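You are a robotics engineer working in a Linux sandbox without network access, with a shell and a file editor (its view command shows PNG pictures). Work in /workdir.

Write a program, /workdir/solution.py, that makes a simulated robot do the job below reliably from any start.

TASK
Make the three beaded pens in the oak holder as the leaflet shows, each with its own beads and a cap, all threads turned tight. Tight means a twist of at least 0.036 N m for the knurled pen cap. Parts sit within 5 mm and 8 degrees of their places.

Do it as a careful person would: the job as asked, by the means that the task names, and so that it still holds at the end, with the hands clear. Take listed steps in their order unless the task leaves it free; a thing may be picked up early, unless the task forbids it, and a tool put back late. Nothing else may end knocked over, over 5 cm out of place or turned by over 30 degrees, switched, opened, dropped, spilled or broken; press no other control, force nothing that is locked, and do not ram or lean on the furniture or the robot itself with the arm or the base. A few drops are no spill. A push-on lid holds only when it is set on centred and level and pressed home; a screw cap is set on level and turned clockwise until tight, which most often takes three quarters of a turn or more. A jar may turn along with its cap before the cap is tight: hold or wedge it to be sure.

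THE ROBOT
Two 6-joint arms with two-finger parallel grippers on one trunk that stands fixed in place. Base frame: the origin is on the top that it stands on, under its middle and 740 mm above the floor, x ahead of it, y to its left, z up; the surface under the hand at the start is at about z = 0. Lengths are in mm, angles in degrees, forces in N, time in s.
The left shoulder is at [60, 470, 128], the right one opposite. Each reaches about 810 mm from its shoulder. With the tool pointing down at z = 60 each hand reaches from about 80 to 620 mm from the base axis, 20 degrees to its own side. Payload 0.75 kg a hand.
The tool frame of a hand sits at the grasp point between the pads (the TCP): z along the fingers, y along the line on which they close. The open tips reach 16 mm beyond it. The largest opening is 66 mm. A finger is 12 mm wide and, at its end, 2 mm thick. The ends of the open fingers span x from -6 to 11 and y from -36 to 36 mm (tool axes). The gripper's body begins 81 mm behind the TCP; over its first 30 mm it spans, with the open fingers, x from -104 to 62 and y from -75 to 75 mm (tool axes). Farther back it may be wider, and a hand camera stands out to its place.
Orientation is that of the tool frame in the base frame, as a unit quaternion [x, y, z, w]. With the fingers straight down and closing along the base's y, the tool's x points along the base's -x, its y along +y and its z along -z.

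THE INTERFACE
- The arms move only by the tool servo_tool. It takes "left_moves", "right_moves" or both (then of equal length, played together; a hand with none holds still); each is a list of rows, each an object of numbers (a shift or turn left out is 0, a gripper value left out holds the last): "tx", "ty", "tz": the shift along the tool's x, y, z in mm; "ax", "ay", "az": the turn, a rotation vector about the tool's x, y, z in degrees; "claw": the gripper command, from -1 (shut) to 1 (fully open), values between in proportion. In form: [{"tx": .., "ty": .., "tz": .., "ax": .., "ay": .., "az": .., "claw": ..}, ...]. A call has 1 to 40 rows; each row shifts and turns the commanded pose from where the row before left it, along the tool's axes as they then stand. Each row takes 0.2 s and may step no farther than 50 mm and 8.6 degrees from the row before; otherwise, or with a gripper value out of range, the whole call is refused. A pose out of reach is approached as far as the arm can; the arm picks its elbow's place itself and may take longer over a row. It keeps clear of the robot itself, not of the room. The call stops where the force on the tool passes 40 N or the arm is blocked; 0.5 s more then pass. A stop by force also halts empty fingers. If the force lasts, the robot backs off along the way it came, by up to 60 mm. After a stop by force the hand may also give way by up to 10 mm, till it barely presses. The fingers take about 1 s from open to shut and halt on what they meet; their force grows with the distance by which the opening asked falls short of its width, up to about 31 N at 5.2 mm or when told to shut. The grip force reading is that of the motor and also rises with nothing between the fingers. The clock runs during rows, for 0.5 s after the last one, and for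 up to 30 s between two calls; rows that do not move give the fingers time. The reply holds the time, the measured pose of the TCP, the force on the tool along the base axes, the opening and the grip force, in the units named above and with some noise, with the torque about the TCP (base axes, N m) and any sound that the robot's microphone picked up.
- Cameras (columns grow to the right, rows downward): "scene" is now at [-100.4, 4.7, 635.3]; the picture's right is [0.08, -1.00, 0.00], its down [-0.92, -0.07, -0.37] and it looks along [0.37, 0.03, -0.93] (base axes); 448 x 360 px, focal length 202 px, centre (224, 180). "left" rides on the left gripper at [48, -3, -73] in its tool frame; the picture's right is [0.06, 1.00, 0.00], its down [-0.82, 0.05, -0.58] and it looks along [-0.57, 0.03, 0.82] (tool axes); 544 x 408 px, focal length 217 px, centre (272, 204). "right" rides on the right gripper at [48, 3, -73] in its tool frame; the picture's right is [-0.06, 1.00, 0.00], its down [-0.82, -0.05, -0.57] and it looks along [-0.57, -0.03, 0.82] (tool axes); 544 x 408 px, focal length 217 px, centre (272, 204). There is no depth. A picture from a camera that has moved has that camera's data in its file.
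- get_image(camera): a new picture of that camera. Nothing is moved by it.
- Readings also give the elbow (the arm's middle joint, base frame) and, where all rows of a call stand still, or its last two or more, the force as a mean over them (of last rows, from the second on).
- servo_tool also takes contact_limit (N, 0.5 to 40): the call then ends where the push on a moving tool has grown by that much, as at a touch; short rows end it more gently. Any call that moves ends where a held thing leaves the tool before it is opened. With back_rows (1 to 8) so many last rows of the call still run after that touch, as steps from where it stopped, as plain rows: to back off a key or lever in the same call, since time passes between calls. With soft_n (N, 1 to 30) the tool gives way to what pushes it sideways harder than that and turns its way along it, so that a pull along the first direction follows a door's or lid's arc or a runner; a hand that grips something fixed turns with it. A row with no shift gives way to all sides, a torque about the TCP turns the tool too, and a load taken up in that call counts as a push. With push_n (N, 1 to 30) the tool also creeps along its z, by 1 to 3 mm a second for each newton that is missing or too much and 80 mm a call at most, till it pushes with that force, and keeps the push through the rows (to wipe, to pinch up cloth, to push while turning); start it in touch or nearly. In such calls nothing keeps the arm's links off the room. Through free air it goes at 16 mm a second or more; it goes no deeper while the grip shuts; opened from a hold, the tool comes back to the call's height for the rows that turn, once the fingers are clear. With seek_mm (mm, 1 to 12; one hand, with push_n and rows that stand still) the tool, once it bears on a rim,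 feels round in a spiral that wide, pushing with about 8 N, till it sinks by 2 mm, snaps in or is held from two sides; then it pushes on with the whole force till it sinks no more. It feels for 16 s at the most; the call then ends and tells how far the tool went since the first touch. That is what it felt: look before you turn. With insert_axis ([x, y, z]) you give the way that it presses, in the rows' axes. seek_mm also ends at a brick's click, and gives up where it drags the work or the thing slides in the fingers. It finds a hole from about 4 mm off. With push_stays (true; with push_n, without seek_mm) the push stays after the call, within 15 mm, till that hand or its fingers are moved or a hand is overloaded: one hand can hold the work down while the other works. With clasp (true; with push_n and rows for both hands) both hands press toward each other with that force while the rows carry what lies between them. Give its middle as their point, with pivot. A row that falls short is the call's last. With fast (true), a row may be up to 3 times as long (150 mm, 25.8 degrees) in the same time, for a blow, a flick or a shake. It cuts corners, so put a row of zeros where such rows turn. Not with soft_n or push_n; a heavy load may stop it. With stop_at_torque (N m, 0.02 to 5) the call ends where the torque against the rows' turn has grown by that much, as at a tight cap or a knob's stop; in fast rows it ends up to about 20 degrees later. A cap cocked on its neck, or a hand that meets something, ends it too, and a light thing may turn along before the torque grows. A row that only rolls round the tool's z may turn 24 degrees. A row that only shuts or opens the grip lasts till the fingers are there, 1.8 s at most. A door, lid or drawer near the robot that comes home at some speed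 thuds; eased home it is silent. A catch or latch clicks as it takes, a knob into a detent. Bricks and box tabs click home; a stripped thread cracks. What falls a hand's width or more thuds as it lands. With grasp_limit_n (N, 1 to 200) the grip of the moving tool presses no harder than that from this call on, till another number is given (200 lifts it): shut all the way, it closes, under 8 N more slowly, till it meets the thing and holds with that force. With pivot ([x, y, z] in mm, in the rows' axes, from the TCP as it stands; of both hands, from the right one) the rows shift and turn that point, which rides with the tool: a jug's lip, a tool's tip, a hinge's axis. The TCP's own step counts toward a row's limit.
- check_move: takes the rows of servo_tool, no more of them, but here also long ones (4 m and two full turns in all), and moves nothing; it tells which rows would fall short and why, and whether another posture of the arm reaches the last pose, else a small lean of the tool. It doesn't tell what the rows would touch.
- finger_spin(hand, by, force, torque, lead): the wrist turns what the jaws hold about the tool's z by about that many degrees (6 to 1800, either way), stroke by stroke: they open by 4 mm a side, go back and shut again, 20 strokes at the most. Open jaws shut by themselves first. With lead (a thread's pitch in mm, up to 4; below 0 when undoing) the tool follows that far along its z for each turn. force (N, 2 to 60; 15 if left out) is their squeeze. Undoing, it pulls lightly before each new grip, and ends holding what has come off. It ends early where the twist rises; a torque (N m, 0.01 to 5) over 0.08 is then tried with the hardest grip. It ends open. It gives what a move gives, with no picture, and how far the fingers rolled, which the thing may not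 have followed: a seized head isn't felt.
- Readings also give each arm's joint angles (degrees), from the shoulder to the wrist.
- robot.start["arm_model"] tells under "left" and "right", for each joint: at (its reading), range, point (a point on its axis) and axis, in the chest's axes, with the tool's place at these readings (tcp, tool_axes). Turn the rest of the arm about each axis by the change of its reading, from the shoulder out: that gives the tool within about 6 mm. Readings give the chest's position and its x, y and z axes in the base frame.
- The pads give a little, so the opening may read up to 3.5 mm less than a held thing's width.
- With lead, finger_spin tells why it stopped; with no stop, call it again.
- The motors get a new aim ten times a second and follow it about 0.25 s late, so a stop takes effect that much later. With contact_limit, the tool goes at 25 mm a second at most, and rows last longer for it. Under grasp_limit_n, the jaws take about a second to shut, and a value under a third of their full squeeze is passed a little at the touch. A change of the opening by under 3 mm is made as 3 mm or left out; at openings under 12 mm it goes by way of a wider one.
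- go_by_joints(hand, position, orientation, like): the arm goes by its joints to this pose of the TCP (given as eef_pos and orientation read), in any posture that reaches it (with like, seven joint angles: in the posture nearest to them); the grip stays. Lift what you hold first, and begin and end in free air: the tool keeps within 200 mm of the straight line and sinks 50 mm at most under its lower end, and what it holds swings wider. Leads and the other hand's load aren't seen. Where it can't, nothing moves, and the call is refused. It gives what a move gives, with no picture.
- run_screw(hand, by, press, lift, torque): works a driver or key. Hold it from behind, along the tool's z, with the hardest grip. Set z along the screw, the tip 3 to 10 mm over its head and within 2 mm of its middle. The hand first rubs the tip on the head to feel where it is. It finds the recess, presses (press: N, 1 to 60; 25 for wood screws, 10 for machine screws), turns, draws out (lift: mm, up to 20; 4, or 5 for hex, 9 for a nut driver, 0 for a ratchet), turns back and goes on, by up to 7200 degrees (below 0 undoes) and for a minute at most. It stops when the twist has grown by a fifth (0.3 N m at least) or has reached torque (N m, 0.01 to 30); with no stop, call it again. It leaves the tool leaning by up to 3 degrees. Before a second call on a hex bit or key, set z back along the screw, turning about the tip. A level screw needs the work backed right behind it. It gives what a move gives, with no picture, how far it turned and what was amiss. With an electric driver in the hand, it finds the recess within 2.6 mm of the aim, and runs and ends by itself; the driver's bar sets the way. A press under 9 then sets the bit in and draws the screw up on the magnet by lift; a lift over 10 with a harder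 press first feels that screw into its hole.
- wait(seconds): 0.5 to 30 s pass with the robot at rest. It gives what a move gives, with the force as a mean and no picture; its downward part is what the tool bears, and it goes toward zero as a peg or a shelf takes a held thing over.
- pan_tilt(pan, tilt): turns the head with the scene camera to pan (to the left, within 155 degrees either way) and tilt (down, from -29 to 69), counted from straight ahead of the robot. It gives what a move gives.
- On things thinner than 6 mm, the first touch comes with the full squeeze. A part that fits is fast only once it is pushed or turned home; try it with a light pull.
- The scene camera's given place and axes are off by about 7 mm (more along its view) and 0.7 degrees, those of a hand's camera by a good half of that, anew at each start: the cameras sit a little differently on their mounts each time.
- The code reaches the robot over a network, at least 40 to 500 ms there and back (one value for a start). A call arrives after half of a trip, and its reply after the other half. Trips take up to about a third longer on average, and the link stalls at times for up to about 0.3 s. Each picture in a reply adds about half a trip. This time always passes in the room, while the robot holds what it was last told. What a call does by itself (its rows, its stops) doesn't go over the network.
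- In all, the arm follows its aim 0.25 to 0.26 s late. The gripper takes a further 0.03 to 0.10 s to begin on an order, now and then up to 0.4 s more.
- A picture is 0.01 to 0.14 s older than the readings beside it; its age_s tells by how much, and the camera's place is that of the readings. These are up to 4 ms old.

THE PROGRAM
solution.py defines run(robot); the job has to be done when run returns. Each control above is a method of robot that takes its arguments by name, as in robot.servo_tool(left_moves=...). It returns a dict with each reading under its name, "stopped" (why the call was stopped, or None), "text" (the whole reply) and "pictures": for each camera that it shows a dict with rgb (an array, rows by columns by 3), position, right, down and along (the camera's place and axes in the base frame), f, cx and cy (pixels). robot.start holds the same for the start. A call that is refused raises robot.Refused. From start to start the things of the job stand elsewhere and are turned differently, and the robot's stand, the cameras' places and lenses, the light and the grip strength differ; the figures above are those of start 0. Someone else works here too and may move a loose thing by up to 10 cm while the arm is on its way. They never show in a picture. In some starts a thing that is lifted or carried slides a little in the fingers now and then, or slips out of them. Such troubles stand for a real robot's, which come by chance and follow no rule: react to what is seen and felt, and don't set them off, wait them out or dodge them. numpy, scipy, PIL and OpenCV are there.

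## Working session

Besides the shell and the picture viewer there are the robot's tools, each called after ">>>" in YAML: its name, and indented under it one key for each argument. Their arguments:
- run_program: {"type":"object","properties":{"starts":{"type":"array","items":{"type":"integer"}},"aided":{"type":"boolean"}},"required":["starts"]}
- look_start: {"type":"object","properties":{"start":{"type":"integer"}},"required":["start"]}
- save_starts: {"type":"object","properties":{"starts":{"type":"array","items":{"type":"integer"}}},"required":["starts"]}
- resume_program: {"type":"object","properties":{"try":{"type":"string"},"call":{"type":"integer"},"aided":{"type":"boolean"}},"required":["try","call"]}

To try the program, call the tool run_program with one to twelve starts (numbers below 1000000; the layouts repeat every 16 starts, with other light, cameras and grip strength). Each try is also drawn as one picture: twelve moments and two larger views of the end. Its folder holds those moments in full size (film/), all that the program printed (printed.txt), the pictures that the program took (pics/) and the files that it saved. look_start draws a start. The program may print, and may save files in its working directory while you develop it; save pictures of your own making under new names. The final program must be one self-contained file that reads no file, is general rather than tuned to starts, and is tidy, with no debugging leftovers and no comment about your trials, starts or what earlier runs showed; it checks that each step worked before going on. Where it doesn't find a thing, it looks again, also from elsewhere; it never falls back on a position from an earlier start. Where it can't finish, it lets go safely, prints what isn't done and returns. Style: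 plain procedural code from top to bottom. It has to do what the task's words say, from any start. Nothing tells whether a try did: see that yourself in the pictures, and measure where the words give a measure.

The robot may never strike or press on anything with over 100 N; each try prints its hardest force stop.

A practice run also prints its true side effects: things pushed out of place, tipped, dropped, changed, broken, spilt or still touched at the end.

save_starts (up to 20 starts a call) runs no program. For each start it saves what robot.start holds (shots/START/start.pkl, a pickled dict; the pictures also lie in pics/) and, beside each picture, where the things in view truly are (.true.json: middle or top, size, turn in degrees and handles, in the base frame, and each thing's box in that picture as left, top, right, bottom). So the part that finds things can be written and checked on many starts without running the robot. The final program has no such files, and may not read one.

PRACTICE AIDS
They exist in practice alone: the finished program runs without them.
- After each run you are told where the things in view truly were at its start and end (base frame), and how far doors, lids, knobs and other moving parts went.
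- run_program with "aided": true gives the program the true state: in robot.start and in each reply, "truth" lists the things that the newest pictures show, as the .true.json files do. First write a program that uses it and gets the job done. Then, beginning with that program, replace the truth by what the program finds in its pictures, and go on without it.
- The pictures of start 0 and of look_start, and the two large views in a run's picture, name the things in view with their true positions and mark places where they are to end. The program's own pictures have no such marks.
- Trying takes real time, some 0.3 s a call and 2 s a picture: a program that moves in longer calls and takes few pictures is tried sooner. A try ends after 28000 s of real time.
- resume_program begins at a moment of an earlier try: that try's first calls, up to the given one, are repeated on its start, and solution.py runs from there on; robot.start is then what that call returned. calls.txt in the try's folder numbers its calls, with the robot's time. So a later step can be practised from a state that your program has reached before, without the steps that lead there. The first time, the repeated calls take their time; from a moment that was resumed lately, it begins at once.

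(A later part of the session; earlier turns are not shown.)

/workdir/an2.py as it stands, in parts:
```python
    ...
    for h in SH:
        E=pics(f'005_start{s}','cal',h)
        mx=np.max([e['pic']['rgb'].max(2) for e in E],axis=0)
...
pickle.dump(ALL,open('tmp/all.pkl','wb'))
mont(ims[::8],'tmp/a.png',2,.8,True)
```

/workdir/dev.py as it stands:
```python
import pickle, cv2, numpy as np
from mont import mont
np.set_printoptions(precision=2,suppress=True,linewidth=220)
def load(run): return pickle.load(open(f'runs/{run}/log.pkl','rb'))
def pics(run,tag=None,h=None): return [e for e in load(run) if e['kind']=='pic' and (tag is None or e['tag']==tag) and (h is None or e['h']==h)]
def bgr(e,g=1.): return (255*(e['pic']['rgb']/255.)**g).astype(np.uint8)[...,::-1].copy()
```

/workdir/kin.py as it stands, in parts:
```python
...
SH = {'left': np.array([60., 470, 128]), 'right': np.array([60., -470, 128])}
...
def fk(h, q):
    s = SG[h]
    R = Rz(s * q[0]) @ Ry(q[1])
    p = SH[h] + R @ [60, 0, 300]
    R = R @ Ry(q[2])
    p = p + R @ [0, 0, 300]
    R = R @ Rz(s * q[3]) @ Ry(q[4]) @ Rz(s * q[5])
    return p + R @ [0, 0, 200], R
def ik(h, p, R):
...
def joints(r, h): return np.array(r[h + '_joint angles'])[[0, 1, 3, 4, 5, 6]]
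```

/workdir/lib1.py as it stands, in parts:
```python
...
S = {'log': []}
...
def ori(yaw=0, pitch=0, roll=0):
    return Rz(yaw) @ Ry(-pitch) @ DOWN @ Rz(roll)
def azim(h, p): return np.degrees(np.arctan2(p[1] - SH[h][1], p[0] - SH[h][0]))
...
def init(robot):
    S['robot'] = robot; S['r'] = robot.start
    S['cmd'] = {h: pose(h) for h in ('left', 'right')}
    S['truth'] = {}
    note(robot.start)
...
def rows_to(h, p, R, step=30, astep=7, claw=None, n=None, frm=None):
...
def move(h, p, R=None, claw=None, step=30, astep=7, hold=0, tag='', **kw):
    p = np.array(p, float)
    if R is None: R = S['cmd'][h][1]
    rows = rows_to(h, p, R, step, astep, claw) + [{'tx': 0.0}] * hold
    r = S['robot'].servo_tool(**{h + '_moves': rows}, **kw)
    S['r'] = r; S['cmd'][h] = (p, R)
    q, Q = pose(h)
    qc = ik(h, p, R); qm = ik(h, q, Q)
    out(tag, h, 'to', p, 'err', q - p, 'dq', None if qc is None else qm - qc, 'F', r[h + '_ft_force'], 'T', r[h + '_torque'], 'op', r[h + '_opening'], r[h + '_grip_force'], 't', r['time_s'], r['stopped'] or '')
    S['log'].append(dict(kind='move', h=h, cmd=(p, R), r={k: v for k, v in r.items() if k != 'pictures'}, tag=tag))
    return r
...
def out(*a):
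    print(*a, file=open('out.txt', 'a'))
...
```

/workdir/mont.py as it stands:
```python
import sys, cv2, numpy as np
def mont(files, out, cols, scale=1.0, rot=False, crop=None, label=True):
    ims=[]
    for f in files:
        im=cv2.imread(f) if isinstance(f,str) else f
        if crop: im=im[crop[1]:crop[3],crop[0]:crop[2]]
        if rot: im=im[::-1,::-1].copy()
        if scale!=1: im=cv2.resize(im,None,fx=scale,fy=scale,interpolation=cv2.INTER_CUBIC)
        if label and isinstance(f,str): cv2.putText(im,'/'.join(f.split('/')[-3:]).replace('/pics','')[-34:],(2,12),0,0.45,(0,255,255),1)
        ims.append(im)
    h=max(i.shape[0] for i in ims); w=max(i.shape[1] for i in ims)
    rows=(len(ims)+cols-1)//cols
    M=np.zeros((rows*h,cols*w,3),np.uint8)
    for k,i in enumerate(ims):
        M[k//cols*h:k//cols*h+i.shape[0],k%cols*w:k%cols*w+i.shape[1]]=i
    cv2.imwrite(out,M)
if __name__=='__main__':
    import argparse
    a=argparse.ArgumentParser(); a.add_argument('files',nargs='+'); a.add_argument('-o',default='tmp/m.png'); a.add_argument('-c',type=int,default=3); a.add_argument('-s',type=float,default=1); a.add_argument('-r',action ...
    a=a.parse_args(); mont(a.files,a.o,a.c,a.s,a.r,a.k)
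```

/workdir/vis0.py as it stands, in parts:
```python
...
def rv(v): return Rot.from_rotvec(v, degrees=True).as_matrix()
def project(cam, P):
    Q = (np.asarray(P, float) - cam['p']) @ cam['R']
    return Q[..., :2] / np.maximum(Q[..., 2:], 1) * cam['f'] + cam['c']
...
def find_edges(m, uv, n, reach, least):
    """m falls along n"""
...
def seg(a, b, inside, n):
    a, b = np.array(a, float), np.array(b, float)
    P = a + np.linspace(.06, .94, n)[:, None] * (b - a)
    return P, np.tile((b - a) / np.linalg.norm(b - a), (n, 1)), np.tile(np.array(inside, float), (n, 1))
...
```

```bash
cd /workdir
cat > an4.py <<'EOF'
from vis0 import *
from dev import *
RC={'left':np.array([[.059,-.8168,-.5738],[.9983,.0484,.034],[0,-.575,.8182]]),'right':np.array([[-.059,-.8168,-.5738],[.9983,-.0484,-.034],[0,-.575,.8182]])}
RC={h:Rot.from_matrix(RC[h]).as_matrix() for h in RC}
def cam(h,p,r=(0,0,0)): return dict(p=np.array(p,float),R=rv(r)@RC[h],f=217.1,c=np.array([271.5,203.5]))
c=cam('left',[47.6,-2.9,-71.4],[.16,-.44,0])
def ray(x,y): u=np.array([544-x/1.5-.5,408-y/1.5-.5]); return c['R']@np.r_[(u-c['c'])/c['f'],1]
def tri(a,b):
    A=np.c_[ray(*a),-ray(*b)]; t=np.linalg.lstsq(A,[0,33-16.45,0],rcond=None)[0]; return c['p']+t[0]*ray(*a)-[0,33,0]
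A=tri((299,333),(352,335)); B=tri((291,362),(347,365)); print(A,B)
def line(a,b,a2,b2):
    d=np.cross(np.cross(ray(*a),ray(*b)),np.cross(ray(*a2),ray(*b2))); return d/-d[2]
d1=line((299,333),(190,20),(352,335),(281,12)); d2=line((291,362),(30,262),(347,365),(99,266)); print(d1,d2)
known={(0,'left'):([47.6,-2.9,-71.4],[.16,-.44,0]),(0,'right'):([46.57,4.01,-70.57],[-.13,.05,0]),(14,'left'):([47.05,-7.18,-80.22],[.05,-.1,0]),(11,'left'):([48.86,-1.43,-76.35],[-.12,-.08,0]),(11,'right'):([52.5,3.5,-82.17],[-.44,.16,0])}
def model(g,o):
    A,B=g[:3],g[3:6]; d1=np.r_[g[6:8],-1]; d2=np.r_[g[8:10],-1]
    E=[seg(A+(B-A)*.1,B-(B-A)*.1,A+d2*10,6),seg(A+d1*1,A+d1*50,B+d2*20,25),seg(B+d2*2,B+d2*45,A+d1*20,25)]
    P,T,I=[np.concatenate([e[k] for e in E]) for k in range(3)]
    P=P+[0,o/2,0]; I=I+[0,o/2,0]; m=[1,-1,1]
    return np.r_[P,P*m],np.r_[T,T*m],np.r_[I,I*m]
D=[]
for (s,h) in known:
    E=pics(f'005_start{s}','cal',h)
    D.append(((s,h),66,np.percentile([e['pic']['rgb'].mean(2) for e in E],85,axis=0)))
    for e in pics(f'005_start{s}','claw',h)[1:4]: D.append(((s,h),e['r'][h+'_opening'],e['pic']['rgb'].mean(2)))
keys=list(known)
x=np.r_[A,B,d1[:2],d2[:2],np.zeros(6*len(keys)),0]
def cm(x,k): i=10+6*keys.index(k); return cam(k[1],known[k][0]+x[i:i+3],known[k][1]+x[i+3:i+6])
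for reach in (10,5,2,2):
    O=[]
    for k,o,im in D:
        c=cm(x,k); P,T,I=model(x,o); uv=project(c,P); t=project(c,P+T*.1)-uv
        n=t[:,::-1]*[1,-1]/np.linalg.norm(t,axis=1,keepdims=True); n*=np.sign(((uv-project(c,I))*n).sum(1))[:,None]
        e,ok=find_edges(-im,uv,n,reach,30); ok&=(uv>3).all(1)&(uv<[540,404]).all(1); O.append((e,n,ok))
    def res(x): return np.concatenate([((project(cm(x,k),model(x,o)[0])-e)*n).sum(1)[ok]-x[-1] for (k,o,im),(e,n,ok) in zip(D,O)]+[x[10:-1]*np.tile([.5,.5,.3,1,1,1],len(keys))])
    o=least_squares(res,x,loss='soft_l1',f_scale=reach/8); x=o.x
    print(np.round(x[:10],3).tolist(),x[-1],np.median(np.abs(o.fun)),np.percentile(np.abs(o.fun),90))
print(x[10:-1].reshape(-1,6))
k,o,im=D[0]; im=cv2.cvtColor(cv2.resize(im.astype(np.uint8),None,fx=3,fy=3),8)
for p in project(cm(x,k),model(x,o)[0]): cv2.circle(im,tuple((p*3+1).round().astype(int)),2,(0,255,0),-1)
e=pics('005_start0','cal','left')[3]
mont([im[300:900,400:1200],cv2.resize(bgr(e)[60:180,180:340],None,fx=5,fy=5,interpolation=0)],'tmp/a.png',2,1,True)
EOF
python3 an4.py
```

```text
[-2.22  0.64 15.81] [ 7.55  0.57 16.  ]
[-0.32  0.09 -1.  ] [-0.3   1.96 -1.  ]
[-1.91, -2.147, 16.183, 13.067, -3.018, 11.447, -0.348, 0.11, 0.369, -0.04] 4.799319857881519 0.23566055133961417 1.7475426529564577
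[-0.996, -0.717, 14.915, 9.675, -0.4, 15.773, -0.373, 0.109, 0.357, 0.024] 1.2798930971158646 0.13631413182696073 0.5124791137075424
[-1.054, -0.124, 15.044, 8.797, 0.245, 16.14, -0.37, 0.105, 0.324, 0.133] 0.17948109892015937 0.14429161268788843 0.3677146705459172
[-1.059, -0.005, 15.047, 8.474, 0.488, 16.629, -0.373, 0.105, 0.256, 0.307] -0.11863702593926796 0.11990530198584626 0.3038916135563212
[[ 0.99 -0.99  0.43 -0.34 -0.35 -0.21]
 [ 0.1   0.75 -0.48  0.29 -0.12  0.54]
 [-0.51  0.25 -0.94 -0.01  0.31 -0.16]
 [-0.46 -1.67 -0.12 -0.39  0.13 -0.56]
 [ 0.16  1.33  2.02  0.5   0.02  0.17]]
```

View /workdir/tmp/a.png

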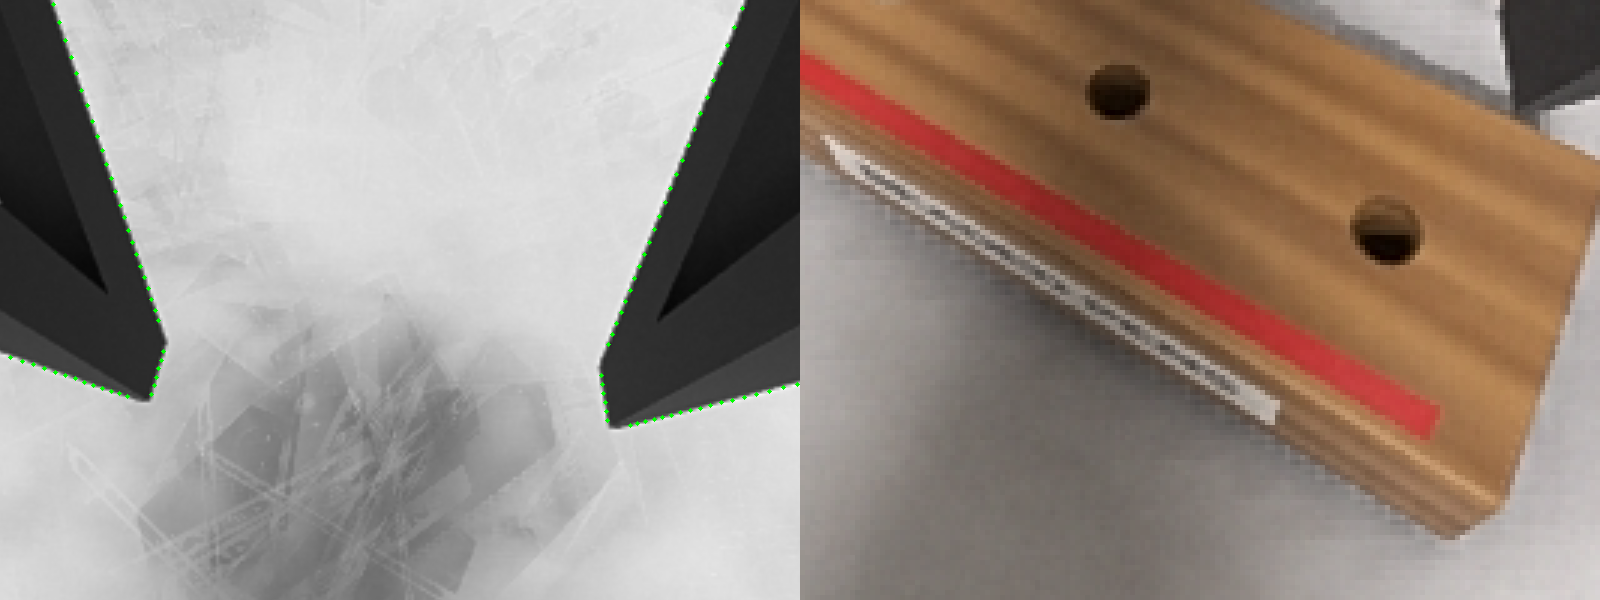

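```bash
cd /workdir
python3 - <<'EOF'
from kin import *
from dev import *
for s in (0,9):
    L=[e for e in load(f'004_start{s}') if e['tag']=='step']
    print(s)
    for e in L[:40:2]:
        qc=ik('right',*e['cmd']); print(e['cmd'][0], qc-ik('right',*L[0]['cmd']), joints(e['r'],'right')-qc, np.array(e['r']['right_eef_pos'])-e['cmd'][0])
for s in (0,14,11):
  for h in SH:
    L=[e for e in load(f'005_start{s}') if e['kind']=='move' and e['h']==h][:25]
    Q=np.array([ik(h,*e['cmd']) for e in L]); E=np.array([joints(e['r'],h) for e in L])-Q
    sg=np.sign(np.diff(Q,axis=0)); o=[]
    for j in range(6):
        A=np.c_[np.ones(len(sg)),-sg[:,j]]; x=np.linalg.lstsq(A,E[1:,j],rcond=None)[0]; o.append([*x,np.std(A@x-E[1:,j])])
    o=np.array(o); print(s,h,'bias',o[:,0],'band',o[:,1],'sd',o[:,2])
EOF
```

```text
0
[ 301. -150.  170.] [0. 0. 0. 0. 0. 0.] [ 0.28 -0.18  0.42  0.2   0.16 -0.19] [-3.4 -0.8 -0.4]
[ 303. -150.  170.] [-0.23  0.23 -0.31  0.    0.08 -0.23] [ 0.31 -0.31  0.43  0.2   0.08  0.04] [-3.7 -0.7  0.6]
[ 305. -150.  170.] [-0.45  0.46 -0.62  0.    0.16 -0.45] [ 0.24 -0.34  0.44  0.1   0.1   0.07] [-3.6 -0.7  0.3]
[ 305. -150.  170.] [-0.45  0.46 -0.62  0.    0.16 -0.45] [ 0.24 -0.14  0.24  0.1   0.1   0.07] [-2.9 -0.1  0.1]
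[ 303. -150.  170.] [-0.23  0.23 -0.31  0.    0.08 -0.23] [ 0.01  0.09 -0.17  0.1   0.28 -0.16] [-0.5 -0.2  0.3]
[ 301. -150.  170.] [0. 0. 0. 0. 0. 0.] [-0.22  0.32 -0.48  0.1   0.36 -0.29] [ 1.5 -0.1  0.4]
[ 299. -150.  170.] [ 0.23 -0.23  0.31  0.   -0.08  0.23] [-0.34  0.54 -0.78  0.1   0.44 -0.31] [2.9 0.3 0.4]
[ 297. -150.  170.] [ 0.46 -0.45  0.61  0.   -0.16  0.46] [-0.38  0.77 -0.78  0.1   0.42 -0.35] [ 2.8  0.9 -1.2]
[ 297. -150.  170.] [ 0.46 -0.45  0.61  0.   -0.16  0.46] [-0.18  0.77 -0.38  0.1   0.22 -0.25] [ 1.6  0.5 -2.5]
[ 299. -150.  170.] [ 0.23 -0.23  0.31  0.   -0.08  0.23] [ 0.06  0.44 -0.08  0.1   0.14 -0.01] [-0.6  0.5 -2.5]
[ 300. -149.  170.] [ 0.2   0.04 -0.05  0.    0.01  0.2 ] [0.08 0.18 0.27 0.1  0.05 0.01] [-1.5 -0.6 -2.3]
[ 300. -147.  170.] [ 0.37  0.34 -0.46  0.    0.12  0.37] [-0.09 -0.12  0.48  0.1   0.04 -0.16] [-1.3 -2.3 -1.4]
[ 300. -145.  170.] [ 0.54  0.64 -0.87  0.    0.23  0.54] [-0.26 -0.23  0.3   0.1   0.13 -0.33] [-0.3 -2.7  0.2]
[ 300. -145.  170.] [ 0.54  0.64 -0.87  0.    0.23  0.54] [-0.26 -0.03 -0.    0.1   0.23 -0.33] [ 0.5 -1.9  0.4]
[ 300. -147.  170.] [ 0.37  0.34 -0.46  0.    0.12  0.37] [-0.09  0.28 -0.42  0.1   0.24 -0.16] [0.7 0.5 0.4]
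[ 300. -149.  170.] [ 0.2   0.04 -0.05  0.    0.01  0.2 ] [ 0.08  0.58 -0.63  0.1   0.25  0.01] [ 0.2  2.3 -0.7]
[ 300. -151.  170.] [ 0.03 -0.26  0.36  0.   -0.09  0.03] [ 0.26  0.88 -0.63  0.1   0.25  0.09] [-0.5  3.  -2.8]
[ 300. -153.  170.] [-0.14 -0.56  0.76  0.   -0.2  -0.14] [ 0.33  1.08 -0.84  0.1   0.35  0.16] [-0.5  3.7 -3. ]
[ 300. -153.  170.] [-0.14 -0.56  0.76  0.   -0.2  -0.14] [ 0.23  0.78 -0.44  0.1   0.25  0.06] [-1.4  1.9 -2.7]
[ 300. -151.  170.] [ 0.03 -0.26  0.36  0.   -0.09  0.03] [ 0.06  0.38  0.07  0.1   0.15 -0.11] [-1.3 -0.2 -2.5]
9
[ 301. -150.  170.] [0. 0. 0. 0. 0. 0.] [ 0.08  0.12  0.12 -0.5   0.36 -0.19] [ 0.1 -2.4 -1.1]
[ 303. -150.  170.] [-0.23  0.23 -0.31  0.    0.08 -0.23] [ 0.31 -0.01  0.23 -0.5   0.38  0.04] [-1.6 -1.9 -1. ]
[ 305. -150.  170.] [-0.45  0.46 -0.62  0.    0.16 -0.45] [ 0.44  0.06  0.24 -0.5   0.3   0.17] [-2.2 -1.1 -1.1]
[ 305. -150.  170.] [-0.45  0.46 -0.62  0.    0.16 -0.45] [ 0.24  0.06  0.14 -0.5   0.4   0.07] [-1.2 -1.7 -0.8]
[ 303. -150.  170.] [-0.23  0.23 -0.31  0.    0.08 -0.23] [ 0.01  0.29 -0.27 -0.5   0.38 -0.16] [ 0.9 -1.5 -0.7]
[ 301. -150.  170.] [0. 0. 0. 0. 0. 0.] [-0.22  0.62 -0.58 -0.5   0.46 -0.29] [ 2.9 -1.3 -0.8]
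[ 299. -150.  170.] [ 0.23 -0.23  0.31  0.   -0.08  0.23] [-0.24  0.74 -0.78 -0.5   0.54 -0.31] [ 3.3 -0.7 -1.5]
[ 297. -150.  170.] [ 0.46 -0.45  0.61  0.   -0.16  0.46] [-0.18  0.97 -0.68 -0.5   0.42 -0.35] [ 3.5 -0.3 -3. ]
[ 297. -150.  170.] [ 0.46 -0.45  0.61  0.   -0.16  0.46] [-0.08  0.97 -0.68 -0.5   0.42 -0.15] [ 2.8 -0.1 -3. ]
[ 299. -150.  170.] [ 0.23 -0.23  0.31  0.   -0.08  0.23] [ 0.16  0.74 -0.38 -0.5   0.34  0.09] [ 0.7 -0.1 -2.9]
[ 300. -149.  170.] [ 0.2   0.04 -0.05  0.    0.01  0.2 ] [ 0.18  0.48 -0.03 -0.5   0.45  0.01] [-0.4 -1.4 -2.8]
[ 300. -147.  170.] [ 0.37  0.34 -0.46  0.    0.12  0.37] [ 0.01  0.18  0.08 -0.5   0.44 -0.16] [ 0.2 -2.7 -1.1]
[ 300. -145.  170.] [ 0.54  0.64 -0.87  0.    0.23  0.54] [-0.16 -0.03  0.3  -0.4   0.33 -0.23] [ 0.4 -4.  -1. ]
[ 300. -145.  170.] [ 0.54  0.64 -0.87  0.    0.23  0.54] [-0.16  0.27 -0.2  -0.4   0.53 -0.23] [ 1.5 -2.4 -0.2]
[ 300. -147.  170.] [ 0.37  0.34 -0.46  0.    0.12  0.37] [ 0.01  0.58 -0.62 -0.4   0.54 -0.06] [ 1.5 -0.2 -0.2]
[ 300. -149.  170.] [ 0.2   0.04 -0.05  0.    0.01  0.2 ] [ 0.18  0.78 -0.83 -0.4   0.55  0.11] [ 1.2  1.6 -0.8]
[ 300. -151.  170.] [ 0.03 -0.26  0.36  0.   -0.09  0.03] [ 0.36  1.08 -0.73 -0.4   0.55  0.19] [ 0.2  1.7 -3.8]
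[ 300. -153.  170.] [-0.14 -0.56  0.76  0.   -0.2  -0.14] [ 0.43  1.28 -0.84 -0.4   0.55  0.16] [ 0.5  2.6 -4.5]
[ 300. -153.  170.] [-0.14 -0.56  0.76  0.   -0.2  -0.14] [ 0.33  1.18 -0.64 -0.4   0.45  0.16] [ 0.1  1.3 -4.5]
[ 300. -151.  170.] [ 0.03 -0.26  0.36  0.   -0.09  0.03] [ 0.16  0.88 -0.23 -0.4   0.35 -0.11] [ 0.1 -0.7 -4.4]
0 left bias [ 0.03  0.31 -0.12 -0.43  0.12  0.44] band [ 0.1   0.48  0.34 -0.02  0.1   0.32] sd [0.25 0.38 0.3  0.41 0.25 0.29]
0 right bias [ 0.1   0.35 -0.06 -0.46 -0.12  0.27] band [0.19 0.49 0.32 0.07 0.05 0.48] sd [0.19 0.23 0.36 0.29 0.31 0.33]
14 left bias [ 0.05  0.28 -0.12 -0.18  0.22  0.02] band [ 0.19  0.41  0.47 -0.01  0.12  0.41] sd [0.23 0.49 0.37 0.38 0.21 0.38]
14 right bias [ 0.08  0.39 -0.11 -0.8   0.06  0.49] band [ 0.27  0.58  0.29 -0.1   0.14  0.39] sd [0.16 0.5  0.84 0.45 0.47 0.51]
11 left bias [ 0.15  0.5  -0.42 -0.34  0.23  0.1 ] band [0.1  0.28 0.2  0.   0.08 0.5 ] sd [0.32 0.74 1.13 0.32 0.57 0.32]
11 right bias [ 0.09  0.36  0.13 -0.37  0.14  0.07] band [0.26 0.68 0.57 0.   0.19 0.46] sd [0.25 0.24 0.28 0.23 0.23 0.21]
```

```bash
cd /workdir; sed -i "s/^known=/d2=np.array([.15,.52,-1]); A=np.array([-1.1,0,15]); B=np.array([8.3,.5,16]); d1=np.array([-.373,.105,-1])\nknown=/; s/for reach in (10,5,2,2)/for reach in (6,4,2,2,2,2)/; s/B+d2\*45/B+d2*40/" an4.py; sed -i 's/np.tile(\[.5,.5,.3,1,1,1\]/np.tile([1,1,.5,3,3,.5]/' an4.py; python3 an4.py
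```

```text
[-2.22  0.64 15.81] [ 7.55  0.57 16.  ]
[-0.32  0.09 -1.  ] [-0.3   1.96 -1.  ]
[-1.234, -0.79, 15.04, 9.408, -0.179, 16.958, -0.373, 0.11, 0.175, 0.497] 1.561242695150635 0.10416208349984335 0.2619292877157021
[-1.163, -0.728, 14.988, 9.239, -0.095, 17.07, -0.375, 0.11, 0.178, 0.489] 1.372990454541868 0.09859515932676455 0.2753490170004567
[-1.154, -0.651, 15.089, 9.179, -0.04, 17.165, -0.373, 0.109, 0.18, 0.485] 1.2584783979338112 0.10624083601382939 0.25411101567507355
[-1.17, -0.711, 15.047, 9.252, -0.107, 17.19, -0.374, 0.11, 0.178, 0.488] 1.3822329565380744 0.11847523454124298 0.2540704180356382
[-1.159, -0.67, 15.109, 9.187, -0.045, 17.2, -0.373, 0.109, 0.18, 0.485] 1.3022827857423116 0.10750522766980586 0.24567106412272843
[-1.168, -0.664, 15.058, 9.225, -0.088, 17.12, -0.373, 0.11, 0.179, 0.488] 1.2906717844837499 0.12565908606688414 0.24388417495156894
[[ 0.75 -0.83  0.4  -0.31 -0.19 -0.11]
 [-0.11  0.5  -0.52  0.22  0.03  0.41]
 [-0.18  0.31 -0.59 -0.02  0.08 -0.1 ]
 [-0.43 -1.45 -0.06 -0.34  0.11 -0.44]
 [ 0.6   1.13  2.23  0.42 -0.24  0.09]]
```

```bash
cd /workdir; sed -i "s/\[ok\]-x\[-1\]/[ok]-0*x[-1]/" an4.py; python3 an4.py | tail -7
```

```text
[-1.082, -0.067, 15.098, 8.629, 0.384, 16.637, -0.373, 0.106, 0.188, 0.476] 1290.1521875613826 0.09632707938073609 0.28125511156162863
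[-1.082, -0.067, 15.097, 8.628, 0.384, 16.638, -0.373, 0.106, 0.188, 0.476] 2580.5347395502986 0.09634288090186088 0.2806890430808046
[[ 0.74 -0.87  0.26 -0.31 -0.15 -0.13]
 [-0.11  0.55 -0.63  0.22  0.04  0.43]
 [-0.17  0.29 -0.42 -0.02  0.05 -0.11]
 [-0.46 -1.45 -0.01 -0.33  0.12 -0.44]
 [ 0.47  1.17  2.52  0.45 -0.19  0.1 ]]
```

```bash
cd /workdir
cat kin.py lib1.py > solution.py; cat >> solution.py <<'EOF'
BAND = np.array([.3, .65, .55, .15, .2, .3])
def qread(h): return ik(h, *pose(h))
def sendq(h, qs, q0):
    rows = []; prev = fk(h, q0)
    for q in qs:
        p, R = fk(h, q); rows += rows_to(h, p, R, n=1, frm=prev); prev = (p, R)
    S['r'] = S['robot'].servo_tool(**{h + '_moves': rows})
def run(robot):
    init(robot)
    rng = np.random.default_rng(3)
    h = 'right'
    p0 = np.array([280., -20, 200]); R = ori(azim(h, p0))
    move(h, p0, R)
    qc = ik(h, p0, R)
    for name, ks, rep in (('A', [2, -1.7, 1.4, -1.2, 1, -.8, .6, 0], 1), ('B', [1.6, -1.4, 1.2, -1, .8, -.6, 0], 2), ('C', [3, -2.5, 2, -1.6, 1.3, -1, .7, -.4, 0], 1), ('D', [1.5, -1.4, 1.3, -1.2, 1.1, -1, .9, -.8, .7, -.6, .5, -.3, 0], 1)):
        for trial in range(5):
            t = p0 + rng.uniform(-6, 6, 3); qt = ik(h, t, R)
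            es = []
            for it in range(3):
                new = qc + qt - qread(h)
                sendq(h, [new + k * BAND for k in ks for _ in range(rep)], qc); qc = new
                es.append(pose(h)[0] - t)
            S['r'] = robot.wait(seconds=2)
            out(name, *es, 'wait', pose(h)[0] - t, qc - qread(h))
    for gain in (.7, 1.):
        lead = np.zeros(6)
        for trial in range(6):
            t = p0 + rng.uniform(-6, 6, 3); qt = ik(h, t, R)
            es = []
            for it in range(4):
                q0 = qread(h); e = qt - q0
                want = gain * BAND * np.clip(e / .06, -1, 1)
                new = qc + e + want - lead
                sendq(h, [new, new, new, new - want], qc); qc = new - want
                lead = np.clip(lead + e - lead - (qread(h) - q0), -BAND, BAND)
                es.append(pose(h)[0] - t)
            S['r'] = robot.wait(seconds=2)
            out('play', gain, *es, 'wait', pose(h)[0] - t)
EOF
```

```text
(no output)
```

>>> run_program:
  starts: [9]

```text
start 9: the program crashed; ended at 4 s after 2 calls; force stops 0; side effects: none; picture: runs/006_start9/film.png
truly, at the start (base frame, mm): oak pen holder middle [283.0, -85.0, 23.0], turned 26.0 degrees; pink pen blank middle [405.0, 120.0, 82.0], turned -90.0 degrees; purple round bead middle [343.0, -436.0, 16.0], turned -73.0 degrees; white cube bead middle [379.0, -392.0, 16.0], turned 64.0 degrees; teal pen blank middle [405.0, 240.0, 82.0], turned -90.0 degrees; yellow cube bead middle [312.0, -294.0, 16.0], turned 175.0 degrees; red faceted bead middle [246.0, -399.0, 16.0], turned -13.0 degrees; black round bead middle [469.0, -425.0, 16.0], turned 80.0 degrees; purple pen blank middle [405.0, 180.0, 82.0], turned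 -90.0 degrees; green faceted bead middle [281.0, -473.0, 8.0], turned 164.0 degrees; pink round bead middle [471.0, -233.0, 16.0], turned -32.0 degrees; blue cube bead middle [499.0, -368.0, 8.0], turned -101.0 degrees; pen blank board middle [345.0, 180.0, 23.0], turned -90.0 degrees; brown round bead middle [415.0, -357.0, 16.0], turned -90.0 degrees; brown round bead middle [345.0, -302.0, 16.0], turned -90.0 degrees; brown round bead middle [275.0, -357.0, 16.0], turned -90.0 degrees
truly, at the end (base frame, mm): oak pen holder middle [283.0, -85.0, 23.0], turned 26.0 degrees; pink pen blank middle [405.0, 120.0, 82.0], turned -90.0 degrees; teal pen blank middle [405.0, 240.0, 82.0], turned -90.0 degrees; purple pen blank middle [405.0, 180.0, 82.0], turned -90.0 degrees; pink round bead middle [471.0, -233.0, 16.0], turned -32.0 degrees; pen blank board middle [345.0, 180.0, 23.0], turned -90.0 degrees; beaded pen leaflet middle [613.0, -29.0, 133.0], turned -89.0 degrees; bead board middle [345.0, -330.0, 7.0], turned -90.0 degrees; yellow tie-dyed t-shirt middle [306.0, 471.0, 34.0], its own corners (two of the hem, then the upper outer ends) [[385.0, 479.0, 2.0], [314.0, 468.0, 1.0], [257.0, 569.0, 1.0], [360.0, 395.0, 1.0]], the middle of its top edge [218.0, 495.0, 8.0], 20% lying open
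Traceback (most recent call last):
  File "solution.py", line 105, in run
    sendq(h, [new + k * BAND for k in ks for _ in range(rep)], qc); qc = new
    ~~~~~^^^^^^^^^^^^^^^^^^^^^^^^^^^^^^^^^^^^^^^^^^^^^^^^^^^^^^^^^
  File "solution.py", line 91, in sendq
    S['r'] = S['robot'].servo_tool(**{h + '_moves': rows})
             ~~~~~~~~~~~~~~~~~~~~~^^^^^^^^^^^^^^^^^^^^^^^^
Refused: row 1 steps farther than a row can; nothing moved
```

```bash
cd /workdir; cat runs/006_start9/out.txt
```

```text
 right to [280. -20. 200.] err [ 79.8 -62.   14.8] dq [-10.58  -3.28   2.65  -2.63  -0.3    3.94] F [-8.2, -10.5, -4.3] T [0.13, -0.1, -0.09] op 66.0 0.1 t 3.4 stopped in row 13 (right hand): the arm was blocked (hand on the other arm); the commanded pose is now the measured one
```

```bash
cd /workdir; sed -i "s/^    h = 'right'$/    h = 'right'; move('left', [250, 330, 260], ori(-35))/" solution.py
```

```text
(no output)
```

>>> run_program:
  starts: [9]
  aided: true

```text
start 9: the program crashed; ended at 116 s after 43 calls; force stops 0; side effects: none; picture: runs/007_start9/film.png
truly, at the start (base frame, mm): oak pen holder middle [283.0, -85.0, 23.0], turned 26.0 degrees; pink pen blank middle [405.0, 120.0, 82.0], turned -90.0 degrees; purple round bead middle [343.0, -436.0, 16.0], turned -73.0 degrees; white cube bead middle [379.0, -392.0, 16.0], turned 64.0 degrees; teal pen blank middle [405.0, 240.0, 82.0], turned -90.0 degrees; yellow cube bead middle [312.0, -294.0, 16.0], turned 175.0 degrees; red faceted bead middle [246.0, -399.0, 16.0], turned -13.0 degrees; black round bead middle [469.0, -425.0, 16.0], turned 80.0 degrees; purple pen blank middle [405.0, 180.0, 82.0], turned -90.0 degrees; green faceted bead middle [281.0,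 -473.0, 8.0], turned 164.0 degrees; pink round bead middle [471.0, -233.0, 16.0], turned -32.0 degrees; blue cube bead middle [499.0, -368.0, 8.0], turned -101.0 degrees; pen blank board middle [345.0, 180.0, 23.0], turned -90.0 degrees; brown round bead middle [415.0, -357.0, 16.0], turned -90.0 degrees; brown round bead middle [345.0, -302.0, 16.0], turned -90.0 degrees; brown round bead middle [275.0, -357.0, 16.0], turned -90.0 degrees
truly, at the end (base frame, mm): oak pen holder middle [283.0, -85.0, 23.0], turned 26.0 degrees; pink pen blank middle [405.0, 120.0, 82.0], turned -90.0 degrees; teal pen blank middle [405.0, 240.0, 82.0], turned -90.0 degrees; purple pen blank middle [405.0, 180.0, 82.0], turned -90.0 degrees; knurled pen cap middle [242.0, 192.0, 16.0], turned -18.0 degrees; knurled pen cap middle [81.0, 121.0, 8.0], turned -142.0 degrees; knurled pen cap middle [243.0, 131.0, 16.0], turned -39.0 degrees; yellow tie-dyed t-shirt middle [306.0, 471.0, 34.0], its own corners (two of the hem, then the upper outer ends) [[385.0, 479.0, 2.0], [314.0, 468.0, 1.0], [257.0, 569.0, 1.0], [360.0, 395.0, 1.0]], the middle of its top edge [218.0, 495.0, 8.0], 20% lying open; pen blank board middle [345.0, 180.0, 23.0], turned -90.0 degrees; beaded pen leaflet middle [613.0, -29.0, 133.0], turned -89.0 degrees; bead board middle [345.0, -330.0, 7.0], turned -90.0 degrees
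Traceback (most recent call last):
  File "solution.py", line 105, in run
    sendq(h, [new + k * BAND for k in ks for _ in range(rep)], qc); qc = new
    ~~~~~^^^^^^^^^^^^^^^^^^^^^^^^^^^^^^^^^^^^^^^^^^^^^^^^^^^^^^^^^
  File "solution.py", line 91, in sendq
    S['r'] = S['robot'].servo_tool(**{h + '_moves': rows})
             ~~~~~~~~~~~~~~~~~~~~~^^^^^^^^^^^^^^^^^^^^^^^^
Refused: row 2 steps farther than a row can; nothing moved
```

```bash
cd /workdir; cat runs/007_start9/out.txt
```

```text
 left to [250. 330. 260.] err [ 0.5 -2.  -0.1] dq [-0.11 -0.13  0.13  0.51 -0.65 -0.08] F [3.2, -5.1, 4.4] T [0.05, -0.11, 0.09] op 66.0 0.0 t 2.8 
 right to [280. -20. 200.] err [-0.8 -2.7 -3.6] dq [ 0.27 -0.3   1.2  -0.82 -0.26  0.35] F [-6.1, -13.5, -5.5] T [0.11, 0.02, -0.05] op 66.0 0.2 t 6.0 
A [ 1.17  1.96 -6.42] [-0.63  0.06  2.58] [-0.13  0.86  0.88] wait [-0.03  0.96  0.98] [-0.31 -0.87  0.2   0.67 -0.43  0.14]
A [ 0.31  1.37 -0.1 ] [ 0.11 -2.53 -1.1 ] [0.21 0.27 1.3 ] wait [0.11 1.17 1.4 ] [-0.3  -0.76  0.05  0.79 -0.19 -0.06]
A [ 0.45  0.38 -2.11] [ 0.35 -0.22 -3.41] [-0.95 -0.72  1.49] wait [-0.85 -0.92  2.19] [-0.2  -1.13  0.02  0.62 -0.5  -0.11]
A [0.44 0.31 1.5 ] [ 0.04 -0.39  0.8 ] [-0.96  0.71 -0.5 ] wait [-0.76  0.81 -0.  ] [-0.32 -1.17  0.55  0.75 -0.78 -0.17]
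A [-0.07 -0.94  1.45] [ 0.23 -0.04 -1.75] [ 0.13  0.46 -1.75] wait [ 0.33  0.46 -1.25] [-0.28 -1.09  0.1   0.85 -0.49  0.08]
B [0.62 0.59 3.22] [-1.08 -0.51 -1.18] [0.82 0.19 1.42] wait [0.92 0.19 1.52] [-0.22 -0.81  0.31  0.79 -0.41  0.16]
B [ 0.35  0.39 -0.82] [-0.15 -0.91 -0.52] [-0.05  0.59 -0.02] wait [-0.05  0.59  0.18] [-0.17 -0.74 -0.02  0.69 -0.08 -0.12]
B [-0.38  0.02  0.13] [0.72 0.32 0.53] [-0.78  0.52 -2.17] wait [-0.88  0.32 -2.27] [-0.24 -0.88 -0.1   0.63  0.04 -0.25]
B [ 0.4  -0.12  3.04] [-0.1  -1.42 -3.56] [0.1  1.38 0.14] wait [-0.    1.28  0.24] [-0.23 -0.91 -0.11  0.73  0.01  0.12]
B [ 0.92 -0.36 -0.98] [-0.88  0.04  1.82] [0.12 0.14 0.42] wait [0.02 0.04 0.32] [-0.15 -0.68 -0.27  0.59  0.16 -0.01]
```

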